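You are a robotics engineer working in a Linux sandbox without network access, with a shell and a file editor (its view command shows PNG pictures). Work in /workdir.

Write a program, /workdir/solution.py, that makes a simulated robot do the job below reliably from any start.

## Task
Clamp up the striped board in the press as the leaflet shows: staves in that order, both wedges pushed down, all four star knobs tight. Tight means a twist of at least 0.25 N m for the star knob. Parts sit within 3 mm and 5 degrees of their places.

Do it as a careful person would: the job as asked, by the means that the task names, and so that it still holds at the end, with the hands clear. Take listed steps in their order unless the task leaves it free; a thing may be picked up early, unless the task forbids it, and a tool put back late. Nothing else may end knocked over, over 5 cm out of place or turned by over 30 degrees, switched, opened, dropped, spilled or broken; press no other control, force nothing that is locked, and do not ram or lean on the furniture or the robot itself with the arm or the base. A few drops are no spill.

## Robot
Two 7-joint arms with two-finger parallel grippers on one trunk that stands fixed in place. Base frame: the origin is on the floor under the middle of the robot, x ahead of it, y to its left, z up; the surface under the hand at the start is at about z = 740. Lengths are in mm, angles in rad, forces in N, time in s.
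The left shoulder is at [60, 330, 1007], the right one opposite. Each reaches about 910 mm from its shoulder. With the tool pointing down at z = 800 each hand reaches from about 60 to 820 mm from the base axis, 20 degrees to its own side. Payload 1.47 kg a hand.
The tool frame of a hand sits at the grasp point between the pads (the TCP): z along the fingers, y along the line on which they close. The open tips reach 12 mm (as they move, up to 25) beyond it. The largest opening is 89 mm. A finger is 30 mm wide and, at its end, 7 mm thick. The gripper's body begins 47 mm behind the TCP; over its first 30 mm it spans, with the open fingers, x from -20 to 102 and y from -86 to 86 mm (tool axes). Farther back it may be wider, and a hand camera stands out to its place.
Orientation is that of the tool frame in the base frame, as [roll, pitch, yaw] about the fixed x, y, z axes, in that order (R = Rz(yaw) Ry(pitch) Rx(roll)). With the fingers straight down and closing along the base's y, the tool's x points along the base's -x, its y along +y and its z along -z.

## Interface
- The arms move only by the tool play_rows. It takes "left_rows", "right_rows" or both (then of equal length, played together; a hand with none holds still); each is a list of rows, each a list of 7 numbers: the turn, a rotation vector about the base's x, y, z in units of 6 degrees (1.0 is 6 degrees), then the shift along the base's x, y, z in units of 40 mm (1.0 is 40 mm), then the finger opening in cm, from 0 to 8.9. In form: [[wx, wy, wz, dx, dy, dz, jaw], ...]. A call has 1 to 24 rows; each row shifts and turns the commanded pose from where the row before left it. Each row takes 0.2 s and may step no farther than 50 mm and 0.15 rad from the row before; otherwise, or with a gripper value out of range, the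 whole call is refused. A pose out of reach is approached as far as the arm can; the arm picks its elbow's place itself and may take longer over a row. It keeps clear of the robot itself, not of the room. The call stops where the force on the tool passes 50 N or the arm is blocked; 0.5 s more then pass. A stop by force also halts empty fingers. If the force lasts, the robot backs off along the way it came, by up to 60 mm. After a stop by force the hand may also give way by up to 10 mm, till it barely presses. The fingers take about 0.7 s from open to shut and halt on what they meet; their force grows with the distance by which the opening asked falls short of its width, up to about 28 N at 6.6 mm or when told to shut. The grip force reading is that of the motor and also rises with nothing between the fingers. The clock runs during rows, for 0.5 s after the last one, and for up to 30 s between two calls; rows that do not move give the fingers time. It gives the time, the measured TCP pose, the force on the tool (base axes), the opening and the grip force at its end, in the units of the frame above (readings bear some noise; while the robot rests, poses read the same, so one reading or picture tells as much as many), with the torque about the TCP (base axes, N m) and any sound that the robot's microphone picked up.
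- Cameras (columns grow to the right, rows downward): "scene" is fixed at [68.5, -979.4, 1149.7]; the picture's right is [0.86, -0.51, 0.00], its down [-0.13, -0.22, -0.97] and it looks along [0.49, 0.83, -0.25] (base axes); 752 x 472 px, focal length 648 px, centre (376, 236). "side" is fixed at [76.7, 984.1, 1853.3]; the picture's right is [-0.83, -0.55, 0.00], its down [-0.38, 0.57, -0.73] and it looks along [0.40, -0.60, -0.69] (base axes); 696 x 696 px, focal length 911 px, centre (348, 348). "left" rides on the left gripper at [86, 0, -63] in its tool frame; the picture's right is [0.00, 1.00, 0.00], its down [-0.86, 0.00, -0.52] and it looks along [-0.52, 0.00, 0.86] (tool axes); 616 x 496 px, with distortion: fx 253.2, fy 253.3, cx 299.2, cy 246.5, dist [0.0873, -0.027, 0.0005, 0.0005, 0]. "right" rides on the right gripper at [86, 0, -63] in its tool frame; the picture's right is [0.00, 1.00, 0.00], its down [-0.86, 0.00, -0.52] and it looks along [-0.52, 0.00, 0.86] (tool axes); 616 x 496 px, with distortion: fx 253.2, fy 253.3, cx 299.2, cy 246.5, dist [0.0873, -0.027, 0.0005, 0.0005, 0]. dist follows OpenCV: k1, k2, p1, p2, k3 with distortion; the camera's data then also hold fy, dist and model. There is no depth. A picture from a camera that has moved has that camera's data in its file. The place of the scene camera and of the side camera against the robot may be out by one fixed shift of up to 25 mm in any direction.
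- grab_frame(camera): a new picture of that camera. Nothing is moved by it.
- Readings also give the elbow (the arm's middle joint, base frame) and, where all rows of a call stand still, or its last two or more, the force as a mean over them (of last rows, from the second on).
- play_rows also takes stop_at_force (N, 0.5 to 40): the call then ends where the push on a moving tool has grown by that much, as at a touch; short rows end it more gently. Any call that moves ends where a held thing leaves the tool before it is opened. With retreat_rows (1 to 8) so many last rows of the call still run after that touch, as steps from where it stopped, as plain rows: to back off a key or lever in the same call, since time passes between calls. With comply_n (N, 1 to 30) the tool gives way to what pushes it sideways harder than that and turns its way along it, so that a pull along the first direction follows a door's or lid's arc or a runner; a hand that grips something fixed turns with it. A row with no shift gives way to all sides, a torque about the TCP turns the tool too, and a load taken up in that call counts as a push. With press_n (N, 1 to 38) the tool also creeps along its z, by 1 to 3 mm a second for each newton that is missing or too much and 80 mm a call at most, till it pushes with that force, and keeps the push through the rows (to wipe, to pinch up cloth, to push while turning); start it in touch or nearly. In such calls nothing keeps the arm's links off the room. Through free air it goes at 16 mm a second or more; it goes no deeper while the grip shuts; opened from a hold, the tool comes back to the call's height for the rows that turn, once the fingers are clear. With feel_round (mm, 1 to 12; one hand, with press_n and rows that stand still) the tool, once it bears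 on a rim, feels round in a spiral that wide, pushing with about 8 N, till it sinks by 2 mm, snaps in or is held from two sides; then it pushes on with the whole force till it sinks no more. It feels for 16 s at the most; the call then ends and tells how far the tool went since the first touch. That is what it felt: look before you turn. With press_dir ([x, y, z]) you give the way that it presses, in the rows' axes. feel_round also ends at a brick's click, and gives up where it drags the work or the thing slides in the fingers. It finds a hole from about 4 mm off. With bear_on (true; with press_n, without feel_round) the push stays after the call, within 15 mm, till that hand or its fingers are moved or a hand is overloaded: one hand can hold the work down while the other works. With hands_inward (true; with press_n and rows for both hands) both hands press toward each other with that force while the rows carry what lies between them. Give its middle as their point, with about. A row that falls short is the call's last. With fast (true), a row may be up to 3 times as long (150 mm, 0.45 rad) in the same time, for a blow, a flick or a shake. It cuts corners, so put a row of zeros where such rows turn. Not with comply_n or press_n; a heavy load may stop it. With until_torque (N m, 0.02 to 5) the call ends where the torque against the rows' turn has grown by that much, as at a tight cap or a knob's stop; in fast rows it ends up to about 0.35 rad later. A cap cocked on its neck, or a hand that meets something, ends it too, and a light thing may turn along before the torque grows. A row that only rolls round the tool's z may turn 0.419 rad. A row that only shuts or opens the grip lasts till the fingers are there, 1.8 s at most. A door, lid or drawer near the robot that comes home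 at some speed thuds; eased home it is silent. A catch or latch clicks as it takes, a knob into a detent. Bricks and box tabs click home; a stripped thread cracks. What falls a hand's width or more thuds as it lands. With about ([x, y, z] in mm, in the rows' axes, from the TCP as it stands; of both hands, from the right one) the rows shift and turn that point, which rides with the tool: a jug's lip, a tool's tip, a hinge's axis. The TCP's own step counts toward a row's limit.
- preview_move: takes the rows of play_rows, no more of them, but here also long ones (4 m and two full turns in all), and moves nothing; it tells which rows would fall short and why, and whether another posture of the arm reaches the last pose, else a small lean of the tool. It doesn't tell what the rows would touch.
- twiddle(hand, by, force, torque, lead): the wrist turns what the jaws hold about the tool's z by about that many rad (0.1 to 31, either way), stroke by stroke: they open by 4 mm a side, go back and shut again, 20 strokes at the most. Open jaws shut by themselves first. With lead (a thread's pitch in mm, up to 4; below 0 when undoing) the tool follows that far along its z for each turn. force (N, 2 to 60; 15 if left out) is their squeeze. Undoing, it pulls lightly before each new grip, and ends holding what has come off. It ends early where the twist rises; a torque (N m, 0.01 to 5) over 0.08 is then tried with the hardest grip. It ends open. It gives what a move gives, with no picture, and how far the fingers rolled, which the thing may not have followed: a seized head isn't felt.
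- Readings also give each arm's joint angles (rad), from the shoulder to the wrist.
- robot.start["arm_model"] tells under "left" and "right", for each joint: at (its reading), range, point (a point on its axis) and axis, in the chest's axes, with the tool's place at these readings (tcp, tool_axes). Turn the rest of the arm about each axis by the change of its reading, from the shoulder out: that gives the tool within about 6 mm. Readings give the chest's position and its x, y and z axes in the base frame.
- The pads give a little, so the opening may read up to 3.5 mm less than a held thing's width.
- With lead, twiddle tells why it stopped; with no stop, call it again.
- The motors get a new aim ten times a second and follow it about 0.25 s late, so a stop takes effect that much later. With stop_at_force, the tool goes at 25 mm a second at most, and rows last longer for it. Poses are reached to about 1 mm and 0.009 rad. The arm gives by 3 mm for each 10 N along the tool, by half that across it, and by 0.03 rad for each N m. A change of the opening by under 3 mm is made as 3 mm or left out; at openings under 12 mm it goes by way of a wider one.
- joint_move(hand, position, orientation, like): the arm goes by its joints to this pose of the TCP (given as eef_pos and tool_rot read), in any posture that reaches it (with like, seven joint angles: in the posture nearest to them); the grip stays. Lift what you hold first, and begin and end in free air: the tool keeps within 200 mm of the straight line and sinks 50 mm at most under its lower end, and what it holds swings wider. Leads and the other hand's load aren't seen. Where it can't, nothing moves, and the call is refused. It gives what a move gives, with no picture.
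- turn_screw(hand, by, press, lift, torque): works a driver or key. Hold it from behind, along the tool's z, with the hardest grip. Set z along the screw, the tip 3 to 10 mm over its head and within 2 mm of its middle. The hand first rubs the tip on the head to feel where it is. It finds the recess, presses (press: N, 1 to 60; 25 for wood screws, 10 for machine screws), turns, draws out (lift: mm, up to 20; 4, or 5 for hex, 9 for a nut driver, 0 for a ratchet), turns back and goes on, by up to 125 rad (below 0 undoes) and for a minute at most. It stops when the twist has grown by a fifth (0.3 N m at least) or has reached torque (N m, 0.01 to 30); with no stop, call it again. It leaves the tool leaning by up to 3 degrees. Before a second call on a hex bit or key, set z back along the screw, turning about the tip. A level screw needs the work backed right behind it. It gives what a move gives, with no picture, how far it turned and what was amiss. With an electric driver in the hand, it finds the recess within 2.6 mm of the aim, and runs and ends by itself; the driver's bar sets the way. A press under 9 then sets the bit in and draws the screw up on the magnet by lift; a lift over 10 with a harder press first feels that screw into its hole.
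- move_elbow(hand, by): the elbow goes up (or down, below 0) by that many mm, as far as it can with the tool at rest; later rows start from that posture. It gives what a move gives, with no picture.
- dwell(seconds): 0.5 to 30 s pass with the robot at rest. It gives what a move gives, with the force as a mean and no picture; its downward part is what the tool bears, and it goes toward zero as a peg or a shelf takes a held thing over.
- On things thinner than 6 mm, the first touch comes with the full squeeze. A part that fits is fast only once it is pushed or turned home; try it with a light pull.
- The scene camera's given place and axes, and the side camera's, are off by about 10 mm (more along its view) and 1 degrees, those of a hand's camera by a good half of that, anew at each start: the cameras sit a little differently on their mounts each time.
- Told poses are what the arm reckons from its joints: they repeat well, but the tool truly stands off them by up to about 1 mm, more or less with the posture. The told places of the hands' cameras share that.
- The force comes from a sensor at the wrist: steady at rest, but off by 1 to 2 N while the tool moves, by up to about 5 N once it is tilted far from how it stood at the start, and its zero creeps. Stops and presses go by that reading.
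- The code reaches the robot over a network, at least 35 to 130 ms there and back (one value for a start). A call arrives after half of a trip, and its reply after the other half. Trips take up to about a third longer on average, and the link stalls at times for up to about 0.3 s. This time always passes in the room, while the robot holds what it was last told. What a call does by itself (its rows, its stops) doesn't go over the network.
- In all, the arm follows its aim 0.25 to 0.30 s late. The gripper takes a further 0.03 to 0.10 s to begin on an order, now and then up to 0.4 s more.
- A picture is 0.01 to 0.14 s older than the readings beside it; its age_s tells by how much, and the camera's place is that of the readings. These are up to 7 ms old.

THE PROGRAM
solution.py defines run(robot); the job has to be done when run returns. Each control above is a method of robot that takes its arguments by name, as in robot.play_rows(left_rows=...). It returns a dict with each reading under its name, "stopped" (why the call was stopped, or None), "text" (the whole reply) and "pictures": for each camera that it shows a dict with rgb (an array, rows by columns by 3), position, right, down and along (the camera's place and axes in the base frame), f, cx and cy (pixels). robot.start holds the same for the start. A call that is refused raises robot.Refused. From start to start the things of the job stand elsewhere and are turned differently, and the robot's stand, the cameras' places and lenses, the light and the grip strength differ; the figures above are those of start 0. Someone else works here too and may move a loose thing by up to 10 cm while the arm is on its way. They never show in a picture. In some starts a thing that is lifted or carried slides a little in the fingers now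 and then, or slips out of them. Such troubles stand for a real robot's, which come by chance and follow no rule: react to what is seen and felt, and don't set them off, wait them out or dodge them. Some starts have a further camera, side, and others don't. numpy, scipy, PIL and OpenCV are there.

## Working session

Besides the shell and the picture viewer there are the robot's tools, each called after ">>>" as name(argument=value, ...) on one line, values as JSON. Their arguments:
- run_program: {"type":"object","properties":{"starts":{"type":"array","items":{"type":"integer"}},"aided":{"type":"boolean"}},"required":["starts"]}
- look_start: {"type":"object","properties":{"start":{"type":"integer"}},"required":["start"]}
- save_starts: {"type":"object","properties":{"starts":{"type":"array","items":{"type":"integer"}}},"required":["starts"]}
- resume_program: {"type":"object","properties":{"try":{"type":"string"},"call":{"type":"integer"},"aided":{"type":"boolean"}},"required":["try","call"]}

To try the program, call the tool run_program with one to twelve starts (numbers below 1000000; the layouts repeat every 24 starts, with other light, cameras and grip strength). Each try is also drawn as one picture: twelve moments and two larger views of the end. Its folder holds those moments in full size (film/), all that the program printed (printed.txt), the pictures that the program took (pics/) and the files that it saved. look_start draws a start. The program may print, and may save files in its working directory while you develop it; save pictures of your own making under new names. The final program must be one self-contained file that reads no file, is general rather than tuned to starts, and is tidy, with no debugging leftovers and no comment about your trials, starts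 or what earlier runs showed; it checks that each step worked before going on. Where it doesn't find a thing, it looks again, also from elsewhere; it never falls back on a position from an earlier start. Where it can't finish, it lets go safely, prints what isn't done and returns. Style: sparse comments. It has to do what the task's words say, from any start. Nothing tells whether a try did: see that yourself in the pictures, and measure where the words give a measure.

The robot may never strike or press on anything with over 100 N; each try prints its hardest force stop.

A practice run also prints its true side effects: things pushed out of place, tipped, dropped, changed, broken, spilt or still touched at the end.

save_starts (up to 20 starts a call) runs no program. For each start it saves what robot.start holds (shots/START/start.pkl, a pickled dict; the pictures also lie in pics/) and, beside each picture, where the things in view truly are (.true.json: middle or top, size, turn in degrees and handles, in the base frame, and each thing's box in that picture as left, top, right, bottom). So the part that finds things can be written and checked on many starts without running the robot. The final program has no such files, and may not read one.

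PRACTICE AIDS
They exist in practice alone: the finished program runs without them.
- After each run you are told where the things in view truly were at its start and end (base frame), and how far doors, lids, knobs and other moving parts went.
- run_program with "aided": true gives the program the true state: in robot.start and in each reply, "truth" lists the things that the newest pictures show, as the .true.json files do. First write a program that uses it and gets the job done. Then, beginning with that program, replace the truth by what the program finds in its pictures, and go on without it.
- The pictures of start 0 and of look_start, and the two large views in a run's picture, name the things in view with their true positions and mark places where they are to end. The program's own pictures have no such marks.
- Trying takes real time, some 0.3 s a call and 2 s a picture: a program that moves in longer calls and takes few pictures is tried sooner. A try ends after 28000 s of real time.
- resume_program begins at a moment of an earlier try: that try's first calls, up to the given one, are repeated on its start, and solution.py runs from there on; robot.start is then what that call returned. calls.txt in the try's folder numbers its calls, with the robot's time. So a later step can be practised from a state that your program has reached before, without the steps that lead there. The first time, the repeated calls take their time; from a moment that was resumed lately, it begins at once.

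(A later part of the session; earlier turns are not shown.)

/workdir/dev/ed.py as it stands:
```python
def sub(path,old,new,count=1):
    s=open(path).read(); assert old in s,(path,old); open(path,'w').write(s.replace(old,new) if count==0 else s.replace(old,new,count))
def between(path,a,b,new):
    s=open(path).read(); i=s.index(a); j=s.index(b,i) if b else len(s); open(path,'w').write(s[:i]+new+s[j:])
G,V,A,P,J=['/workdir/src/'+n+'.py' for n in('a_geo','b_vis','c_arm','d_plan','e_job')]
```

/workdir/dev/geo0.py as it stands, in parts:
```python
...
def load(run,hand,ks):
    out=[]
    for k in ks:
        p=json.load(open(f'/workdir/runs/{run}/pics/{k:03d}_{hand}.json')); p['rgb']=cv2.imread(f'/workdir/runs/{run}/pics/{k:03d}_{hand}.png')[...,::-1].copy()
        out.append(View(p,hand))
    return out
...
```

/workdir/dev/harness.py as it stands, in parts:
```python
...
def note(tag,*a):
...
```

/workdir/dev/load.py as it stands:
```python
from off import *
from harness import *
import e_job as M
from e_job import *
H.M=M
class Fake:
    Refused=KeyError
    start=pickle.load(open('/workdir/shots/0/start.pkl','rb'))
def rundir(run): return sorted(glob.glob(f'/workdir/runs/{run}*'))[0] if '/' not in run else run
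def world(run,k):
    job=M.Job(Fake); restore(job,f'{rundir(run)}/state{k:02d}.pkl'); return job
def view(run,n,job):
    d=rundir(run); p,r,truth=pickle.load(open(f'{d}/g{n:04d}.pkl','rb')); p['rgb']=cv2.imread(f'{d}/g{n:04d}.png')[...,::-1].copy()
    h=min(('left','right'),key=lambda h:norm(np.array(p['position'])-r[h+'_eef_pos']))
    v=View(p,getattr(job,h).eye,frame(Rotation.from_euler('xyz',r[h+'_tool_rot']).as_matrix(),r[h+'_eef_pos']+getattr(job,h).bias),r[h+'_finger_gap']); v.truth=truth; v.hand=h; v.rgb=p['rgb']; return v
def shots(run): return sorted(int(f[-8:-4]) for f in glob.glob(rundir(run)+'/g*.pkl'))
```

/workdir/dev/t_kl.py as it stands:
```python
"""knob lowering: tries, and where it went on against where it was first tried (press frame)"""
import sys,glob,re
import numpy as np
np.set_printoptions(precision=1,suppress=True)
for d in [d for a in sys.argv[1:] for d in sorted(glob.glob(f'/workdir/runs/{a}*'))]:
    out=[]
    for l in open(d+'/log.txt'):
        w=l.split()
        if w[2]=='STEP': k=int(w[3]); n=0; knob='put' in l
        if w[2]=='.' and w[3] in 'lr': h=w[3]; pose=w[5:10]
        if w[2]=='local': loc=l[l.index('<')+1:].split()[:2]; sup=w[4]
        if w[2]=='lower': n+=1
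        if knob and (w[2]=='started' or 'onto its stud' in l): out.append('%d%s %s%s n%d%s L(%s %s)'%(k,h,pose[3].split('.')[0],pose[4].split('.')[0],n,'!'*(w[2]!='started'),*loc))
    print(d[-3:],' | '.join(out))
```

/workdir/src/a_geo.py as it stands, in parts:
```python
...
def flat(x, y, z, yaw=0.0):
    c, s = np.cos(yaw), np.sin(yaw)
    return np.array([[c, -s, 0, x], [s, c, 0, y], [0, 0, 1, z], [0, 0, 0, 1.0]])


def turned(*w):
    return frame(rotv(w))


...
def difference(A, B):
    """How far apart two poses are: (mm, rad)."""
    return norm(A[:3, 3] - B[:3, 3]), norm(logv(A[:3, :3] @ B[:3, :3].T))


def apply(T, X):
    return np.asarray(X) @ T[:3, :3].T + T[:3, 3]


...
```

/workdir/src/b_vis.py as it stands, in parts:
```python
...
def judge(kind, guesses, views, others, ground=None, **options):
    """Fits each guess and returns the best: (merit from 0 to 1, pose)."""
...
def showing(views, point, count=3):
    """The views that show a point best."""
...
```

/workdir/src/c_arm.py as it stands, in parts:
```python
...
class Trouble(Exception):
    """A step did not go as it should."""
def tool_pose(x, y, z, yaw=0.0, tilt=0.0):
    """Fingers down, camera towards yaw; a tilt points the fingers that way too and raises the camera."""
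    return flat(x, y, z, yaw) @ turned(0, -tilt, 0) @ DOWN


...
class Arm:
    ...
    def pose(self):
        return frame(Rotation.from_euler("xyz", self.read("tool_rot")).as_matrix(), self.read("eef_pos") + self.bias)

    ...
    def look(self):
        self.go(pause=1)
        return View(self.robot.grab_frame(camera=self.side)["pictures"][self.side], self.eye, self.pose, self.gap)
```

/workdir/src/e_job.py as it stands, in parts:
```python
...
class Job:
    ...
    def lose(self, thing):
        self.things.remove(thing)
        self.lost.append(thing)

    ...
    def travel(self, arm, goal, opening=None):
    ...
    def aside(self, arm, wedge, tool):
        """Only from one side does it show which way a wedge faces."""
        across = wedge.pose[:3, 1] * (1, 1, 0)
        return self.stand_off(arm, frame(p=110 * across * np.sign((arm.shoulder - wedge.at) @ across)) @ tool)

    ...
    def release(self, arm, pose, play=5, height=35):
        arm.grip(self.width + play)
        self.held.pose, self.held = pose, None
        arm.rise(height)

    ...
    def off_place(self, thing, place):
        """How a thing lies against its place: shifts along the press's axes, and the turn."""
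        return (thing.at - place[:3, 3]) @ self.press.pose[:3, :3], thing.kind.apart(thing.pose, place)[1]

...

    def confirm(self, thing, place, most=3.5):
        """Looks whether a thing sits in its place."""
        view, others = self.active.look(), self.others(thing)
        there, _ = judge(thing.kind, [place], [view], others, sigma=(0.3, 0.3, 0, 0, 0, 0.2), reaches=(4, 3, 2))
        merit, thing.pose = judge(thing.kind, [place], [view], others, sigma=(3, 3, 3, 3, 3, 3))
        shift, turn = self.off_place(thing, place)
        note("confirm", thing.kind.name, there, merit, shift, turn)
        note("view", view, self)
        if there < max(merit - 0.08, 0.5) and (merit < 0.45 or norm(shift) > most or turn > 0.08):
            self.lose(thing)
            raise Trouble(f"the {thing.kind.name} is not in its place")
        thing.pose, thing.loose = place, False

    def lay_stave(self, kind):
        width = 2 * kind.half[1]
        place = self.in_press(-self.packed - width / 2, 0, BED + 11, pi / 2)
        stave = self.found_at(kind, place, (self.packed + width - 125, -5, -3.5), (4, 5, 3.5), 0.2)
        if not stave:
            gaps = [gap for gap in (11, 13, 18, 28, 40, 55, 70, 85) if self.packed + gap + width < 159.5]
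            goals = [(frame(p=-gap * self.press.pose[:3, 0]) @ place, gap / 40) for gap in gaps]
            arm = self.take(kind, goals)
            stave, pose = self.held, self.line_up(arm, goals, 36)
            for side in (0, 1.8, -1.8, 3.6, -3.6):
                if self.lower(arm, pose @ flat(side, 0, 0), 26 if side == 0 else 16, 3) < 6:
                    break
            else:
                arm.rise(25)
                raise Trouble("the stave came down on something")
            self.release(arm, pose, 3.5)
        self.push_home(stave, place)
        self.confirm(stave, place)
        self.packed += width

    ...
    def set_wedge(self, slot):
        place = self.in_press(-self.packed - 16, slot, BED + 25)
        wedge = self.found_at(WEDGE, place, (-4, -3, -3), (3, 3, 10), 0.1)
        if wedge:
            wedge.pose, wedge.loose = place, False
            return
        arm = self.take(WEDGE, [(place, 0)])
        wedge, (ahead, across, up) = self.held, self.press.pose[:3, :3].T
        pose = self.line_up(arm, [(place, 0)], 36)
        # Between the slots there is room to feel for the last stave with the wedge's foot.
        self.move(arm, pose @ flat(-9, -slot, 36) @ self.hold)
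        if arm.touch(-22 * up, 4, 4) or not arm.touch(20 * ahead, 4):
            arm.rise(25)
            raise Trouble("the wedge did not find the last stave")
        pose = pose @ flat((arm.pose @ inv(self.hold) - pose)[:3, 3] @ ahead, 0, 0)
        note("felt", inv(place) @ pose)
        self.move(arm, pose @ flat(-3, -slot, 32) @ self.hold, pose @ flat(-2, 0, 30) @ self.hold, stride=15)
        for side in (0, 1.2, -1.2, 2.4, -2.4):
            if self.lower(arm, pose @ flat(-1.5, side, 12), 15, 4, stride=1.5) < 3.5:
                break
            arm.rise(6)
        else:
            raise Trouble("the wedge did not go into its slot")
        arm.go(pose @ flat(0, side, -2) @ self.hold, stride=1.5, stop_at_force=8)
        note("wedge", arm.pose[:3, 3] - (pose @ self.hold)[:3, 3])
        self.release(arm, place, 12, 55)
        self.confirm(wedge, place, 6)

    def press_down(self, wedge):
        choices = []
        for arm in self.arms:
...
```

```bash
cd /workdir/dev; python - <<'EOF'
from ed import *
sub(J,'''        self.release(arm, place, 12, 55)
        self.confirm(wedge, place, 6)
''','''        self.release(arm, place, 12, 55)
        self.travel(arm, self.aside(arm, wedge, place @ tool_pose(0, 0, 28)), 89)
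        backwards = place @ flat(5, 0, 1, pi) @ turned(0, 0.2, 0)
        self.confirm(wedge, place, 6, [backwards])
''')
between(J,"    def confirm(","    def lay_stave(",'''    def confirm(self, thing, place, most=3.5, wrong=()):
        """Looks whether a thing sits in its place, and not in one of the wrong poses."""
        view, others = self.active.look(), self.others(thing)
        there, _ = judge(thing.kind, [place], [view], others, sigma=(0.3, 0.3, 0, 0, 0, 0.2), reaches=(4, 3, 2))
        merit, thing.pose = judge(thing.kind, [place, *wrong], [view], others, sigma=(3, 3, 3, 3, 3, 3))
        shift, turn = self.off_place(thing, place)
        note("confirm", thing.kind.name, there, merit, shift, turn)
        note("view", view, self)
        if there < max(merit - 0.08, 0.5) and (merit < 0.45 or norm(shift) > most or turn > 0.08):
            self.lose(thing)
            raise Trouble(f"the {thing.kind.name} is not in its place")
        thing.pose, thing.loose = place, False

''')
EOF
cat > t_wedge2.py <<'EOF'
"""placed wedges: confirm with the backwards pose"""
from load import *
rows=[]
for d in [d for a in sys.argv[1:] for d in sorted(glob.glob(f'/workdir/runs/{a}*'))]:
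    run=os.path.basename(d)
    if not os.path.exists(d+'/state11.pkl'): continue
    job=world(run,11)
    for n in shots(run):
        p,r,truth=pickle.load(open(f'{d}/g{n:04d}.pkl','rb'))
        ws=[t for t in truth or [] if 'wedge' in t['name'] and abs(t['centre'][2]-785)<3.5 and abs(abs(t['yaw'])-90)<3 and norm(np.array(t['centre'])-p['position'])<250]
        if not ws or n<36: continue
        v=view(run,n,job)
        for t in ws:
            w=min([x for x in job.things if x.kind is WEDGE],key=lambda x:norm(x.at-t['centre']))
            if norm(w.at-t['centre'])>12: continue
            P=w.pose
            if not showing([v],P[:3,3]): continue
            e=apply(inv(P),v.pose[:3,3]); others=[x for x in job.things if x is not w and not x.loose]
            side,ahead=np.degrees(np.arctan2(abs(e[1]),e[2])),np.degrees(np.arctan2(e[0],e[2]))
            if not (20<side<40 and 12<ahead<45 or t['yaw']>0 and side>15): continue
            there=judge(WEDGE,[P],[v],others,sigma=(0.3, 0.3, 0, 0, 0, 0.2), reaches=(4, 3, 2))[0]
            m=[judge(WEDGE,[G],[v],others,sigma=(3,)*6) for G in (P, P@flat(5,0,1,pi)@turned(0,.2,0))]
            rows.append((side,ahead,there,m[0][0],difference(m[0][1],P)[0],difference(m[0][1],P)[1],m[1][0],t['yaw'],run[-3:],n))
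for r in sorted(rows): print('%d %d there %.2f right %.2f (%.1f %.2f) wrong %.2f yaw %d %s %d'%r, '<<<' if (r[3]-r[6])*-np.sign(r[7])<.05 else '')
EOF
timeout 550 python t_wedge2.py 023 022 | paste - - | head -40
```

```text
15 -40 there 0.61 right 0.68 (0.7 0.01) wrong 0.78 yaw 90 182 481 	20 15 there 0.63 right 0.89 (1.7 0.01) wrong 0.54 yaw -90 187 497 
22 -17 there 0.55 right 0.52 (0.4 0.00) wrong 0.87 yaw 90 182 418 	24 -28 there 0.43 right 0.46 (1.1 0.02) wrong 0.80 yaw 90 182 444 
26 21 there 0.75 right 0.84 (2.0 0.01) wrong 0.58 yaw -90 163 368 	27 30 there 0.59 right 0.88 (2.1 0.01) wrong 0.58 yaw -90 185 334 
27 28 there 0.77 right 0.84 (2.3 0.01) wrong 0.60 yaw -90 165 301 	27 30 there 0.62 right 0.82 (2.1 0.01) wrong 0.52 yaw -90 166 378 
27 30 there 0.62 right 0.83 (1.4 0.01) wrong 0.59 yaw -90 173 309 	27 31 there 0.81 right 0.90 (2.1 0.01) wrong 0.65 yaw -90 146 342 
27 29 there 0.00 right 0.76 (1.8 0.01) wrong 0.56 yaw -90 159 645 	28 -31 there 0.51 right 0.52 (0.3 0.02) wrong 0.80 yaw 90 182 436 
28 30 there 0.74 right 0.84 (1.8 0.01) wrong 0.51 yaw -90 175 357 	28 30 there 0.56 right 0.83 (1.9 0.01) wrong 0.55 yaw -90 150 343 
28 16 there 0.78 right 0.87 (1.1 0.01) wrong 0.68 yaw -90 185 428 	28 23 there 0.51 right 0.88 (2.6 0.01) wrong 0.57 yaw -90 163 357 
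28 2 there 0.61 right 0.67 (0.8 0.01) wrong 0.85 yaw 90 182 421 	29 30 there 0.78 right 0.80 (0.8 0.02) wrong 0.62 yaw -90 169 446 
29 30 there 0.55 right 0.81 (2.3 0.01) wrong 0.58 yaw -90 181 361 	29 16 there 0.52 right 0.61 (1.8 0.01) wrong 0.80 yaw 90 187 491 
29 29 there 0.51 right 0.88 (2.2 0.01) wrong 0.63 yaw -90 161 356 	29 -30 there 0.41 right 0.46 (1.3 0.01) wrong 0.85 yaw 90 187 586 
29 0 there 0.70 right 0.73 (0.4 0.01) wrong 0.80 yaw 90 187 635 	29 30 there 0.00 right 0.91 (5.9 0.01) wrong 0.55 yaw -90 183 463 
30 27 there 0.62 right 0.86 (2.2 0.01) wrong 0.56 yaw -90 187 430 	30 32 there 0.71 right 0.87 (2.5 0.01) wrong 0.61 yaw -90 165 288 
30 34 there 0.50 right 0.84 (1.8 0.00) wrong 0.55 yaw -90 185 321 	30 30 there 0.55 right 0.84 (2.0 0.01) wrong 0.54 yaw -90 152 324 
30 34 there 0.80 right 0.88 (2.0 0.01) wrong 0.57 yaw -90 146 329 	30 33 there 0.61 right 0.86 (1.5 0.01) wrong 0.54 yaw -90 173 298 
30 33 there 0.46 right 0.81 (2.2 0.01) wrong 0.49 yaw -90 166 366 	30 31 there 0.00 right 0.86 (2.3 0.01) wrong 0.53 yaw -90 191 314 
30 32 there 0.57 right 0.86 (1.5 0.01) wrong 0.56 yaw -90 159 632 	31 29 there 0.83 right 0.88 (2.1 0.01) wrong 0.64 yaw -90 174 428 
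31 34 there 0.75 right 0.84 (1.9 0.01) wrong 0.54 yaw -90 175 345 	31 33 there 0.45 right 0.83 (1.9 0.01) wrong 0.50 yaw -90 150 330 
31 31 there 0.49 right 0.82 (2.3 0.01) wrong 0.51 yaw -90 151 361 	32 34 there 0.71 right 0.81 (1.8 0.01) wrong 0.55 yaw -90 181 347 
32 29 there 0.86 right 0.87 (1.6 0.01) wrong 0.54 yaw -90 167 310 	32 32 there 0.47 right 0.88 (2.4 0.01) wrong 0.56 yaw -90 161 342 
32 32 there 0.43 right 0.81 (2.4 0.02) wrong 0.46 yaw -90 149 310 	32 32 there 0.65 right 0.90 (2.0 0.01) wrong 0.57 yaw -90 157 372 
32 33 there 0.71 right 0.85 (1.6 0.01) wrong 0.56 yaw -90 169 433 	32 33 there 0.00 right 0.88 (6.9 0.02) wrong 0.58 yaw -90 183 452 
33 30 there 0.74 right 0.83 (2.5 0.01) wrong 0.50 yaw -90 171 454 	33 -33 there 0.50 right 0.45 (1.1 0.01) wrong 0.79 yaw 90 187 579 
34 33 there 0.52 right 0.86 (2.0 0.01) wrong 0.52 yaw -90 152 312 	34 34 there 0.44 right 0.83 (2.1 0.01) wrong 0.57 yaw -90 191 301 
34 33 there 0.76 right 0.84 (1.7 0.02) wrong 0.59 yaw -90 174 414 	35 32 there 0.46 right 0.87 (2.8 0.01) wrong 0.52 yaw -90 187 419 
35 35 there 0.45 right 0.81 (2.0 0.01) wrong 0.55 yaw -90 151 348 	35 35 there 0.47 right 0.82 (2.5 0.01) wrong 0.49 yaw -90 149 299 
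36 32 there 0.81 right 0.88 (2.3 0.01) wrong 0.57 yaw -90 167 299 	36 35 there 0.57 right 0.89 (2.3 0.01) wrong 0.59 yaw -90 157 361 
37 34 there 0.65 right 0.83 (2.6 0.01) wrong 0.54 yaw -90 171 443 	37 28 there 0.68 right 0.72 (0.6 0.02) wrong 0.62 yaw -90 191 362 
37 19 there 0.00 right 0.80 (1.1 0.01) wrong 0.57 yaw -90 149 376 	37 32 there 0.72 right 0.84 (0.8 0.01) wrong 0.72 yaw -90 152 383 
40 -12 there 0.44 right 0.50 (1.0 0.00) wrong 0.71 yaw 90 182 653 	40 -42 there 0.46 right 0.50 (2.2 0.01) wrong 0.83 yaw 90 182 841 
41 -43 there 0.54 right 0.55 (2.1 0.01) wrong 0.83 yaw 90 182 514 	45 -14 there 0.00 right 0.22 (1.0 0.00) wrong 0.00 yaw 90 182 647 <<<
```

```bash
cd /workdir; grep -B7 -A1 'fell short' runs/023_start178/log.txt | sed 's/  */ /g' | cut -c1-200; echo; grep -B14 'came down on' runs/023_start169/log.txt | grep -v -e ' \. ' -e settle | sed 's/  */ /g' | cut -c1-160; echo; grep -B26 'not in its place' runs/023_start185/log.txt | grep -v -e settle -e travel | sed 's/  */ /g' | cut -c1-160;  echo; grep -B16 'not on its stud' runs/023_start182/log.txt | grep -v -e settle -e travel -e ' \. '| sed 's/  */ /g' | cut -c1-160; cd dev; timeout 100 python t_kl.py 023 | tail -14
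```

```text
 356 569.2 . r 0 <559.0 40.8 865.5 y-0.1 t45.2> F [0.7 0.5 0.8] T -0.02 0.18 -0.05 g 35.9 {'hand': 'right', 'by': 300} 
 357 571.0 . r 9 <567.5 41.2 865.3 y0.1 t19.0> F [0.2 0.1 0.6] T 0.01 0.09 0.00 g 0.0 right hand out of reach, approached as far as the arm can: row 6 (row 6: the arm is stretched; short by 2.0 mm and
 358 571.8 . r 3 <566.3 41.2 865.6 y-0.0 t18.3> F [0.1 0. 0.6] T 0.04 0.06 0.00 g 0.0 right hand out of reach, approached as far as the arm can: row 1 (row 1: the arm is stretched; short by 3.0 mm and
 358 571.8 travel right 1000.00 0 <410.0 -610.0 1000.0 y-34.4 t0.0>
 359 572.8 . r 5 <565.8 39.6 876.4 y-0.0 t18.4> F [0.1 0.2 0.6] T 0.01 0.05 -0.02 g 0.0 right hand out of reach, approached as far as the arm can: row 1 (row 1: the arm is stretched; short by 16.0 mm 
 360 577.2 . r 18 <411.1 -609.9 1000.2 y-34.5 t0.0> F [-0.3 0.2 0.7] T -0.01 -0.01 -0.01 g 88.8 
 361 581.5 . r 0 <409.9 -610.7 999.9 y-34.4 t0.2> F [-0.2 0. 0.4] T 0.01 0.00 0.00 g 88.8 {'hand': 'right', 'position': [410.2814551999056, -610.1308986934699, 1000.0], 'like': [-0.674462293676254, 0.
 361 581.5 TROUBLE the hand fell short
 361 581.5 STEP 10 push the wedges down

 90 152.8 lower [ 0.6 -0.1 9.5]
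 92 155.3 lower [-0.1 0. 9.4]
 94 158.1 lower [-0.1 -0.4 7.7]
 96 160.7 lower [ 0.1 -0.4 9.6]
 97 161.9 TROUBLE the stave came down on something

 51 104.0 local press 0.78 366.28 <-0.5 -0.2 0.0 | 0.0 0.0 -0.2>
 51 104.0 view v0051.jpg
 52 105.1 . l 1 <693.3 72.4 812.9 y90.0 t0.4> F [-0.3 -0.3 -0.3] T 0.06 -0.04 0.00 g 18.0 
 53 106.1 . l 1 <693.1 71.2 813.5 y89.6 t0.9> F [ 0. -0.1 -0.2] T 0.04 0.00 0.00 g 18.0 
 54 109.3 . l 13 <693.2 70.7 787.8 y89.6 t0.7> F [-0.1 -0.1 0.2] T -0.02 -0.03 0.02 g 18.0 {'stop_at_force': 3} 
 54 109.3 lower [-0.1 -0.1 0.8]
 55 110.4 . l 1 <693.1 70.8 786.9 y89.6 t0.7> F [0. 0. 0.2] T 0.00 0.00 0.01 g 21.2 
 56 111.5 . l 2 <692.8 71.5 821.9 y89.7 t0.7> F [-0.3 -0.6 -0.1] T 0.10 -0.05 0.00 g 21.2 
 57 112.7 . l 0 <692.4 69.8 822.0 y89.6 t0.7> F [-0.7 -0.9 0.2] T 0.12 -0.09 0.00 g 21.2 {'hand': 'left', 'by': 300} 
 58 116.4 . l 15 <663.0 49.3 817.9 y-0.0 t4.0> F [-0.4 -0.6 0.5] T 0.09 -0.05 0.01 g 60.0 
 59 117.2 . l 1 <662.5 50.3 813.7 y0.1 t3.9> F [-0.2 -0.7 0.2] T 0.11 -0.03 0.01 g 60.0 
 60 118.1 . l 1 <663.0 49.1 813.8 y0.1 t4.0> F [-0.1 -0.6 0.4] T 0.10 0.00 0.02 g 60.0 
 61 118.9 . l 1 <662.3 48.4 813.8 y0.1 t4.0> F [ 0. -0.3 0.2] T 0.06 0.00 0.01 g 60.0 
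 62 120.8 . l 6 <662.2 48.5 783.4 y0.1 t3.9> F [-0.2 -0.2 0.3] T 0.03 -0.03 0.01 g 60.0 {'stop_at_force': 6} 
 63 122.6 . l 6 <691.8 48.6 783.8 y0.1 t3.9> F [-0.6 -0.3 1.2] T 0.07 0.00 0.01 g 60.0 {'stop_at_force': 8} 
 64 125.1 . l 10 <695.6 47.9 784.0 y0.0 t3.9> F [-1.5 0.2 0.7] T 0.03 -0.01 -0.03 g 60.0 {'stop_at_force': 7} stopped in row 9 (left hand): the force on the too
 64 125.1 pushed 0.64 [-1.5 0.2 0.7]
 65 126.0 . l 1 <692.2 48.8 783.6 y0.1 t4.0> F [ 0.1 -0.3 0.4] T 0.04 0.02 0.01 g 60.0 
 66 127.4 . l 4 <691.3 48.7 843.1 y0.1 t3.9> F [-0.1 -0.5 0.1] T 0.08 -0.01 0.01 g 60.0 
 67 128.3 . l 1 <691.4 48.5 843.5 y0.1 t4.0> F [-0.4 -0.5 0.1] T 0.07 -0.05 0.01 g 60.0 
 68 128.3 . grab left
 68 128.3 confirm walnut 0.76 0.94 [1.9 2. 6. ] 0.05
 68 128.3 view v0068.jpg
 68 128.3 TROUBLE the walnut is not in its place

 782 1326.1 hold 0.55 <0.0 0.1 -0.0 | 0.0 0.0 2.3> 0.53 <-0.3 0.1 -0.6 | 0.2 0.5 0.0> 
 782 1326.1 local press 0.95 204.75 <-0.3 -0.0 0.0 | 0.0 0.0 0.1>
 782 1326.1 view v0782.jpg
 784 1330.5 lower [ 1.4 -0.2 -2. ]
 784 1330.5 started <16.0 94.9 76.0 | 0.0 -0.1 12.3>
 788 1333.5 knob 0.29 <15.0 94.9 81.1 | 0.0 0.0 45.1> 80.30
 788 1333.5 view v0788.jpg
 788 1333.5 TROUBLE the knob is not on its stud
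169 13r y139t0 n1 L(-1.0 0.4) | 15r y30t11 n1 L(-0.8 0.0) | 19r y150t0 n2 L(0.2 0.1) | 21l y30t7 n1 L(-0.6 -0.5)
171 13r y150t3 n1 L(-0.6 -0.2) | 15r y49t25 n1 L(-0.8 -0.1) | 19r y69t16 n2 L(-0.6 -0.5) | 21l y68t34 n2 L(0.9 -0.8)
173 13r y150t4 n3 L(-0.2 0.0) | 15r y49t25 n3 L(-0.5 0.2) | 19l y99t0 n3 L(-0.2 0.5)
174 13r y140t0 n1 L(-0.2 -0.5) | 15r y60t15 n2 L(-0.7 0.1) | 19r y149t0 n1 L(-0.6 -0.1) | 21r y40t40 n2 L(-0.7 -0.6)
175 13r y141t3 n1 L(-0.4 -0.3) | 15r y20t12 n1 L(-0.8 -0.1) | 19r y150t0 n1 L(-0.3 -0.2) | 21r y42t40 n2 L(-0.5 -0.5)
178 13r y131t3 n1 L(-0.0 -0.4) | 15r y59t11 n2 L(-0.2 -0.1) | 19r y150t0 n1 L(-1.1 -0.4) | 21r y43t29 n1 L(-0.7 -0.6)
181 13r y140t0 n1 L(-0.7 0.1) | 15r y29t12 n3 L(-1.0 0.7) | 19r y150t0 n1 L(-0.9 -0.2) | 21r y41t39 n2 L(-0.5 -0.3)
182 13r y139t0 n1 L(0.1 0.1) | 15r y29t29 n4 L(-0.2 0.4) | 19l y99t0 n2 L(0.3 0.2) | 21l y-9t10 n1 L(-0.3 -0.0) | 21l y10t16 n3 L(-0.6 -0.1)Traceback (most recent call last):
  File "/workdir/dev/t_kl.py", line 9, in <module>
    if w[2]=='STEP': k=int(w[3]); n=0; knob='put' in l
       ~^^^
IndexError: list index out of range
```

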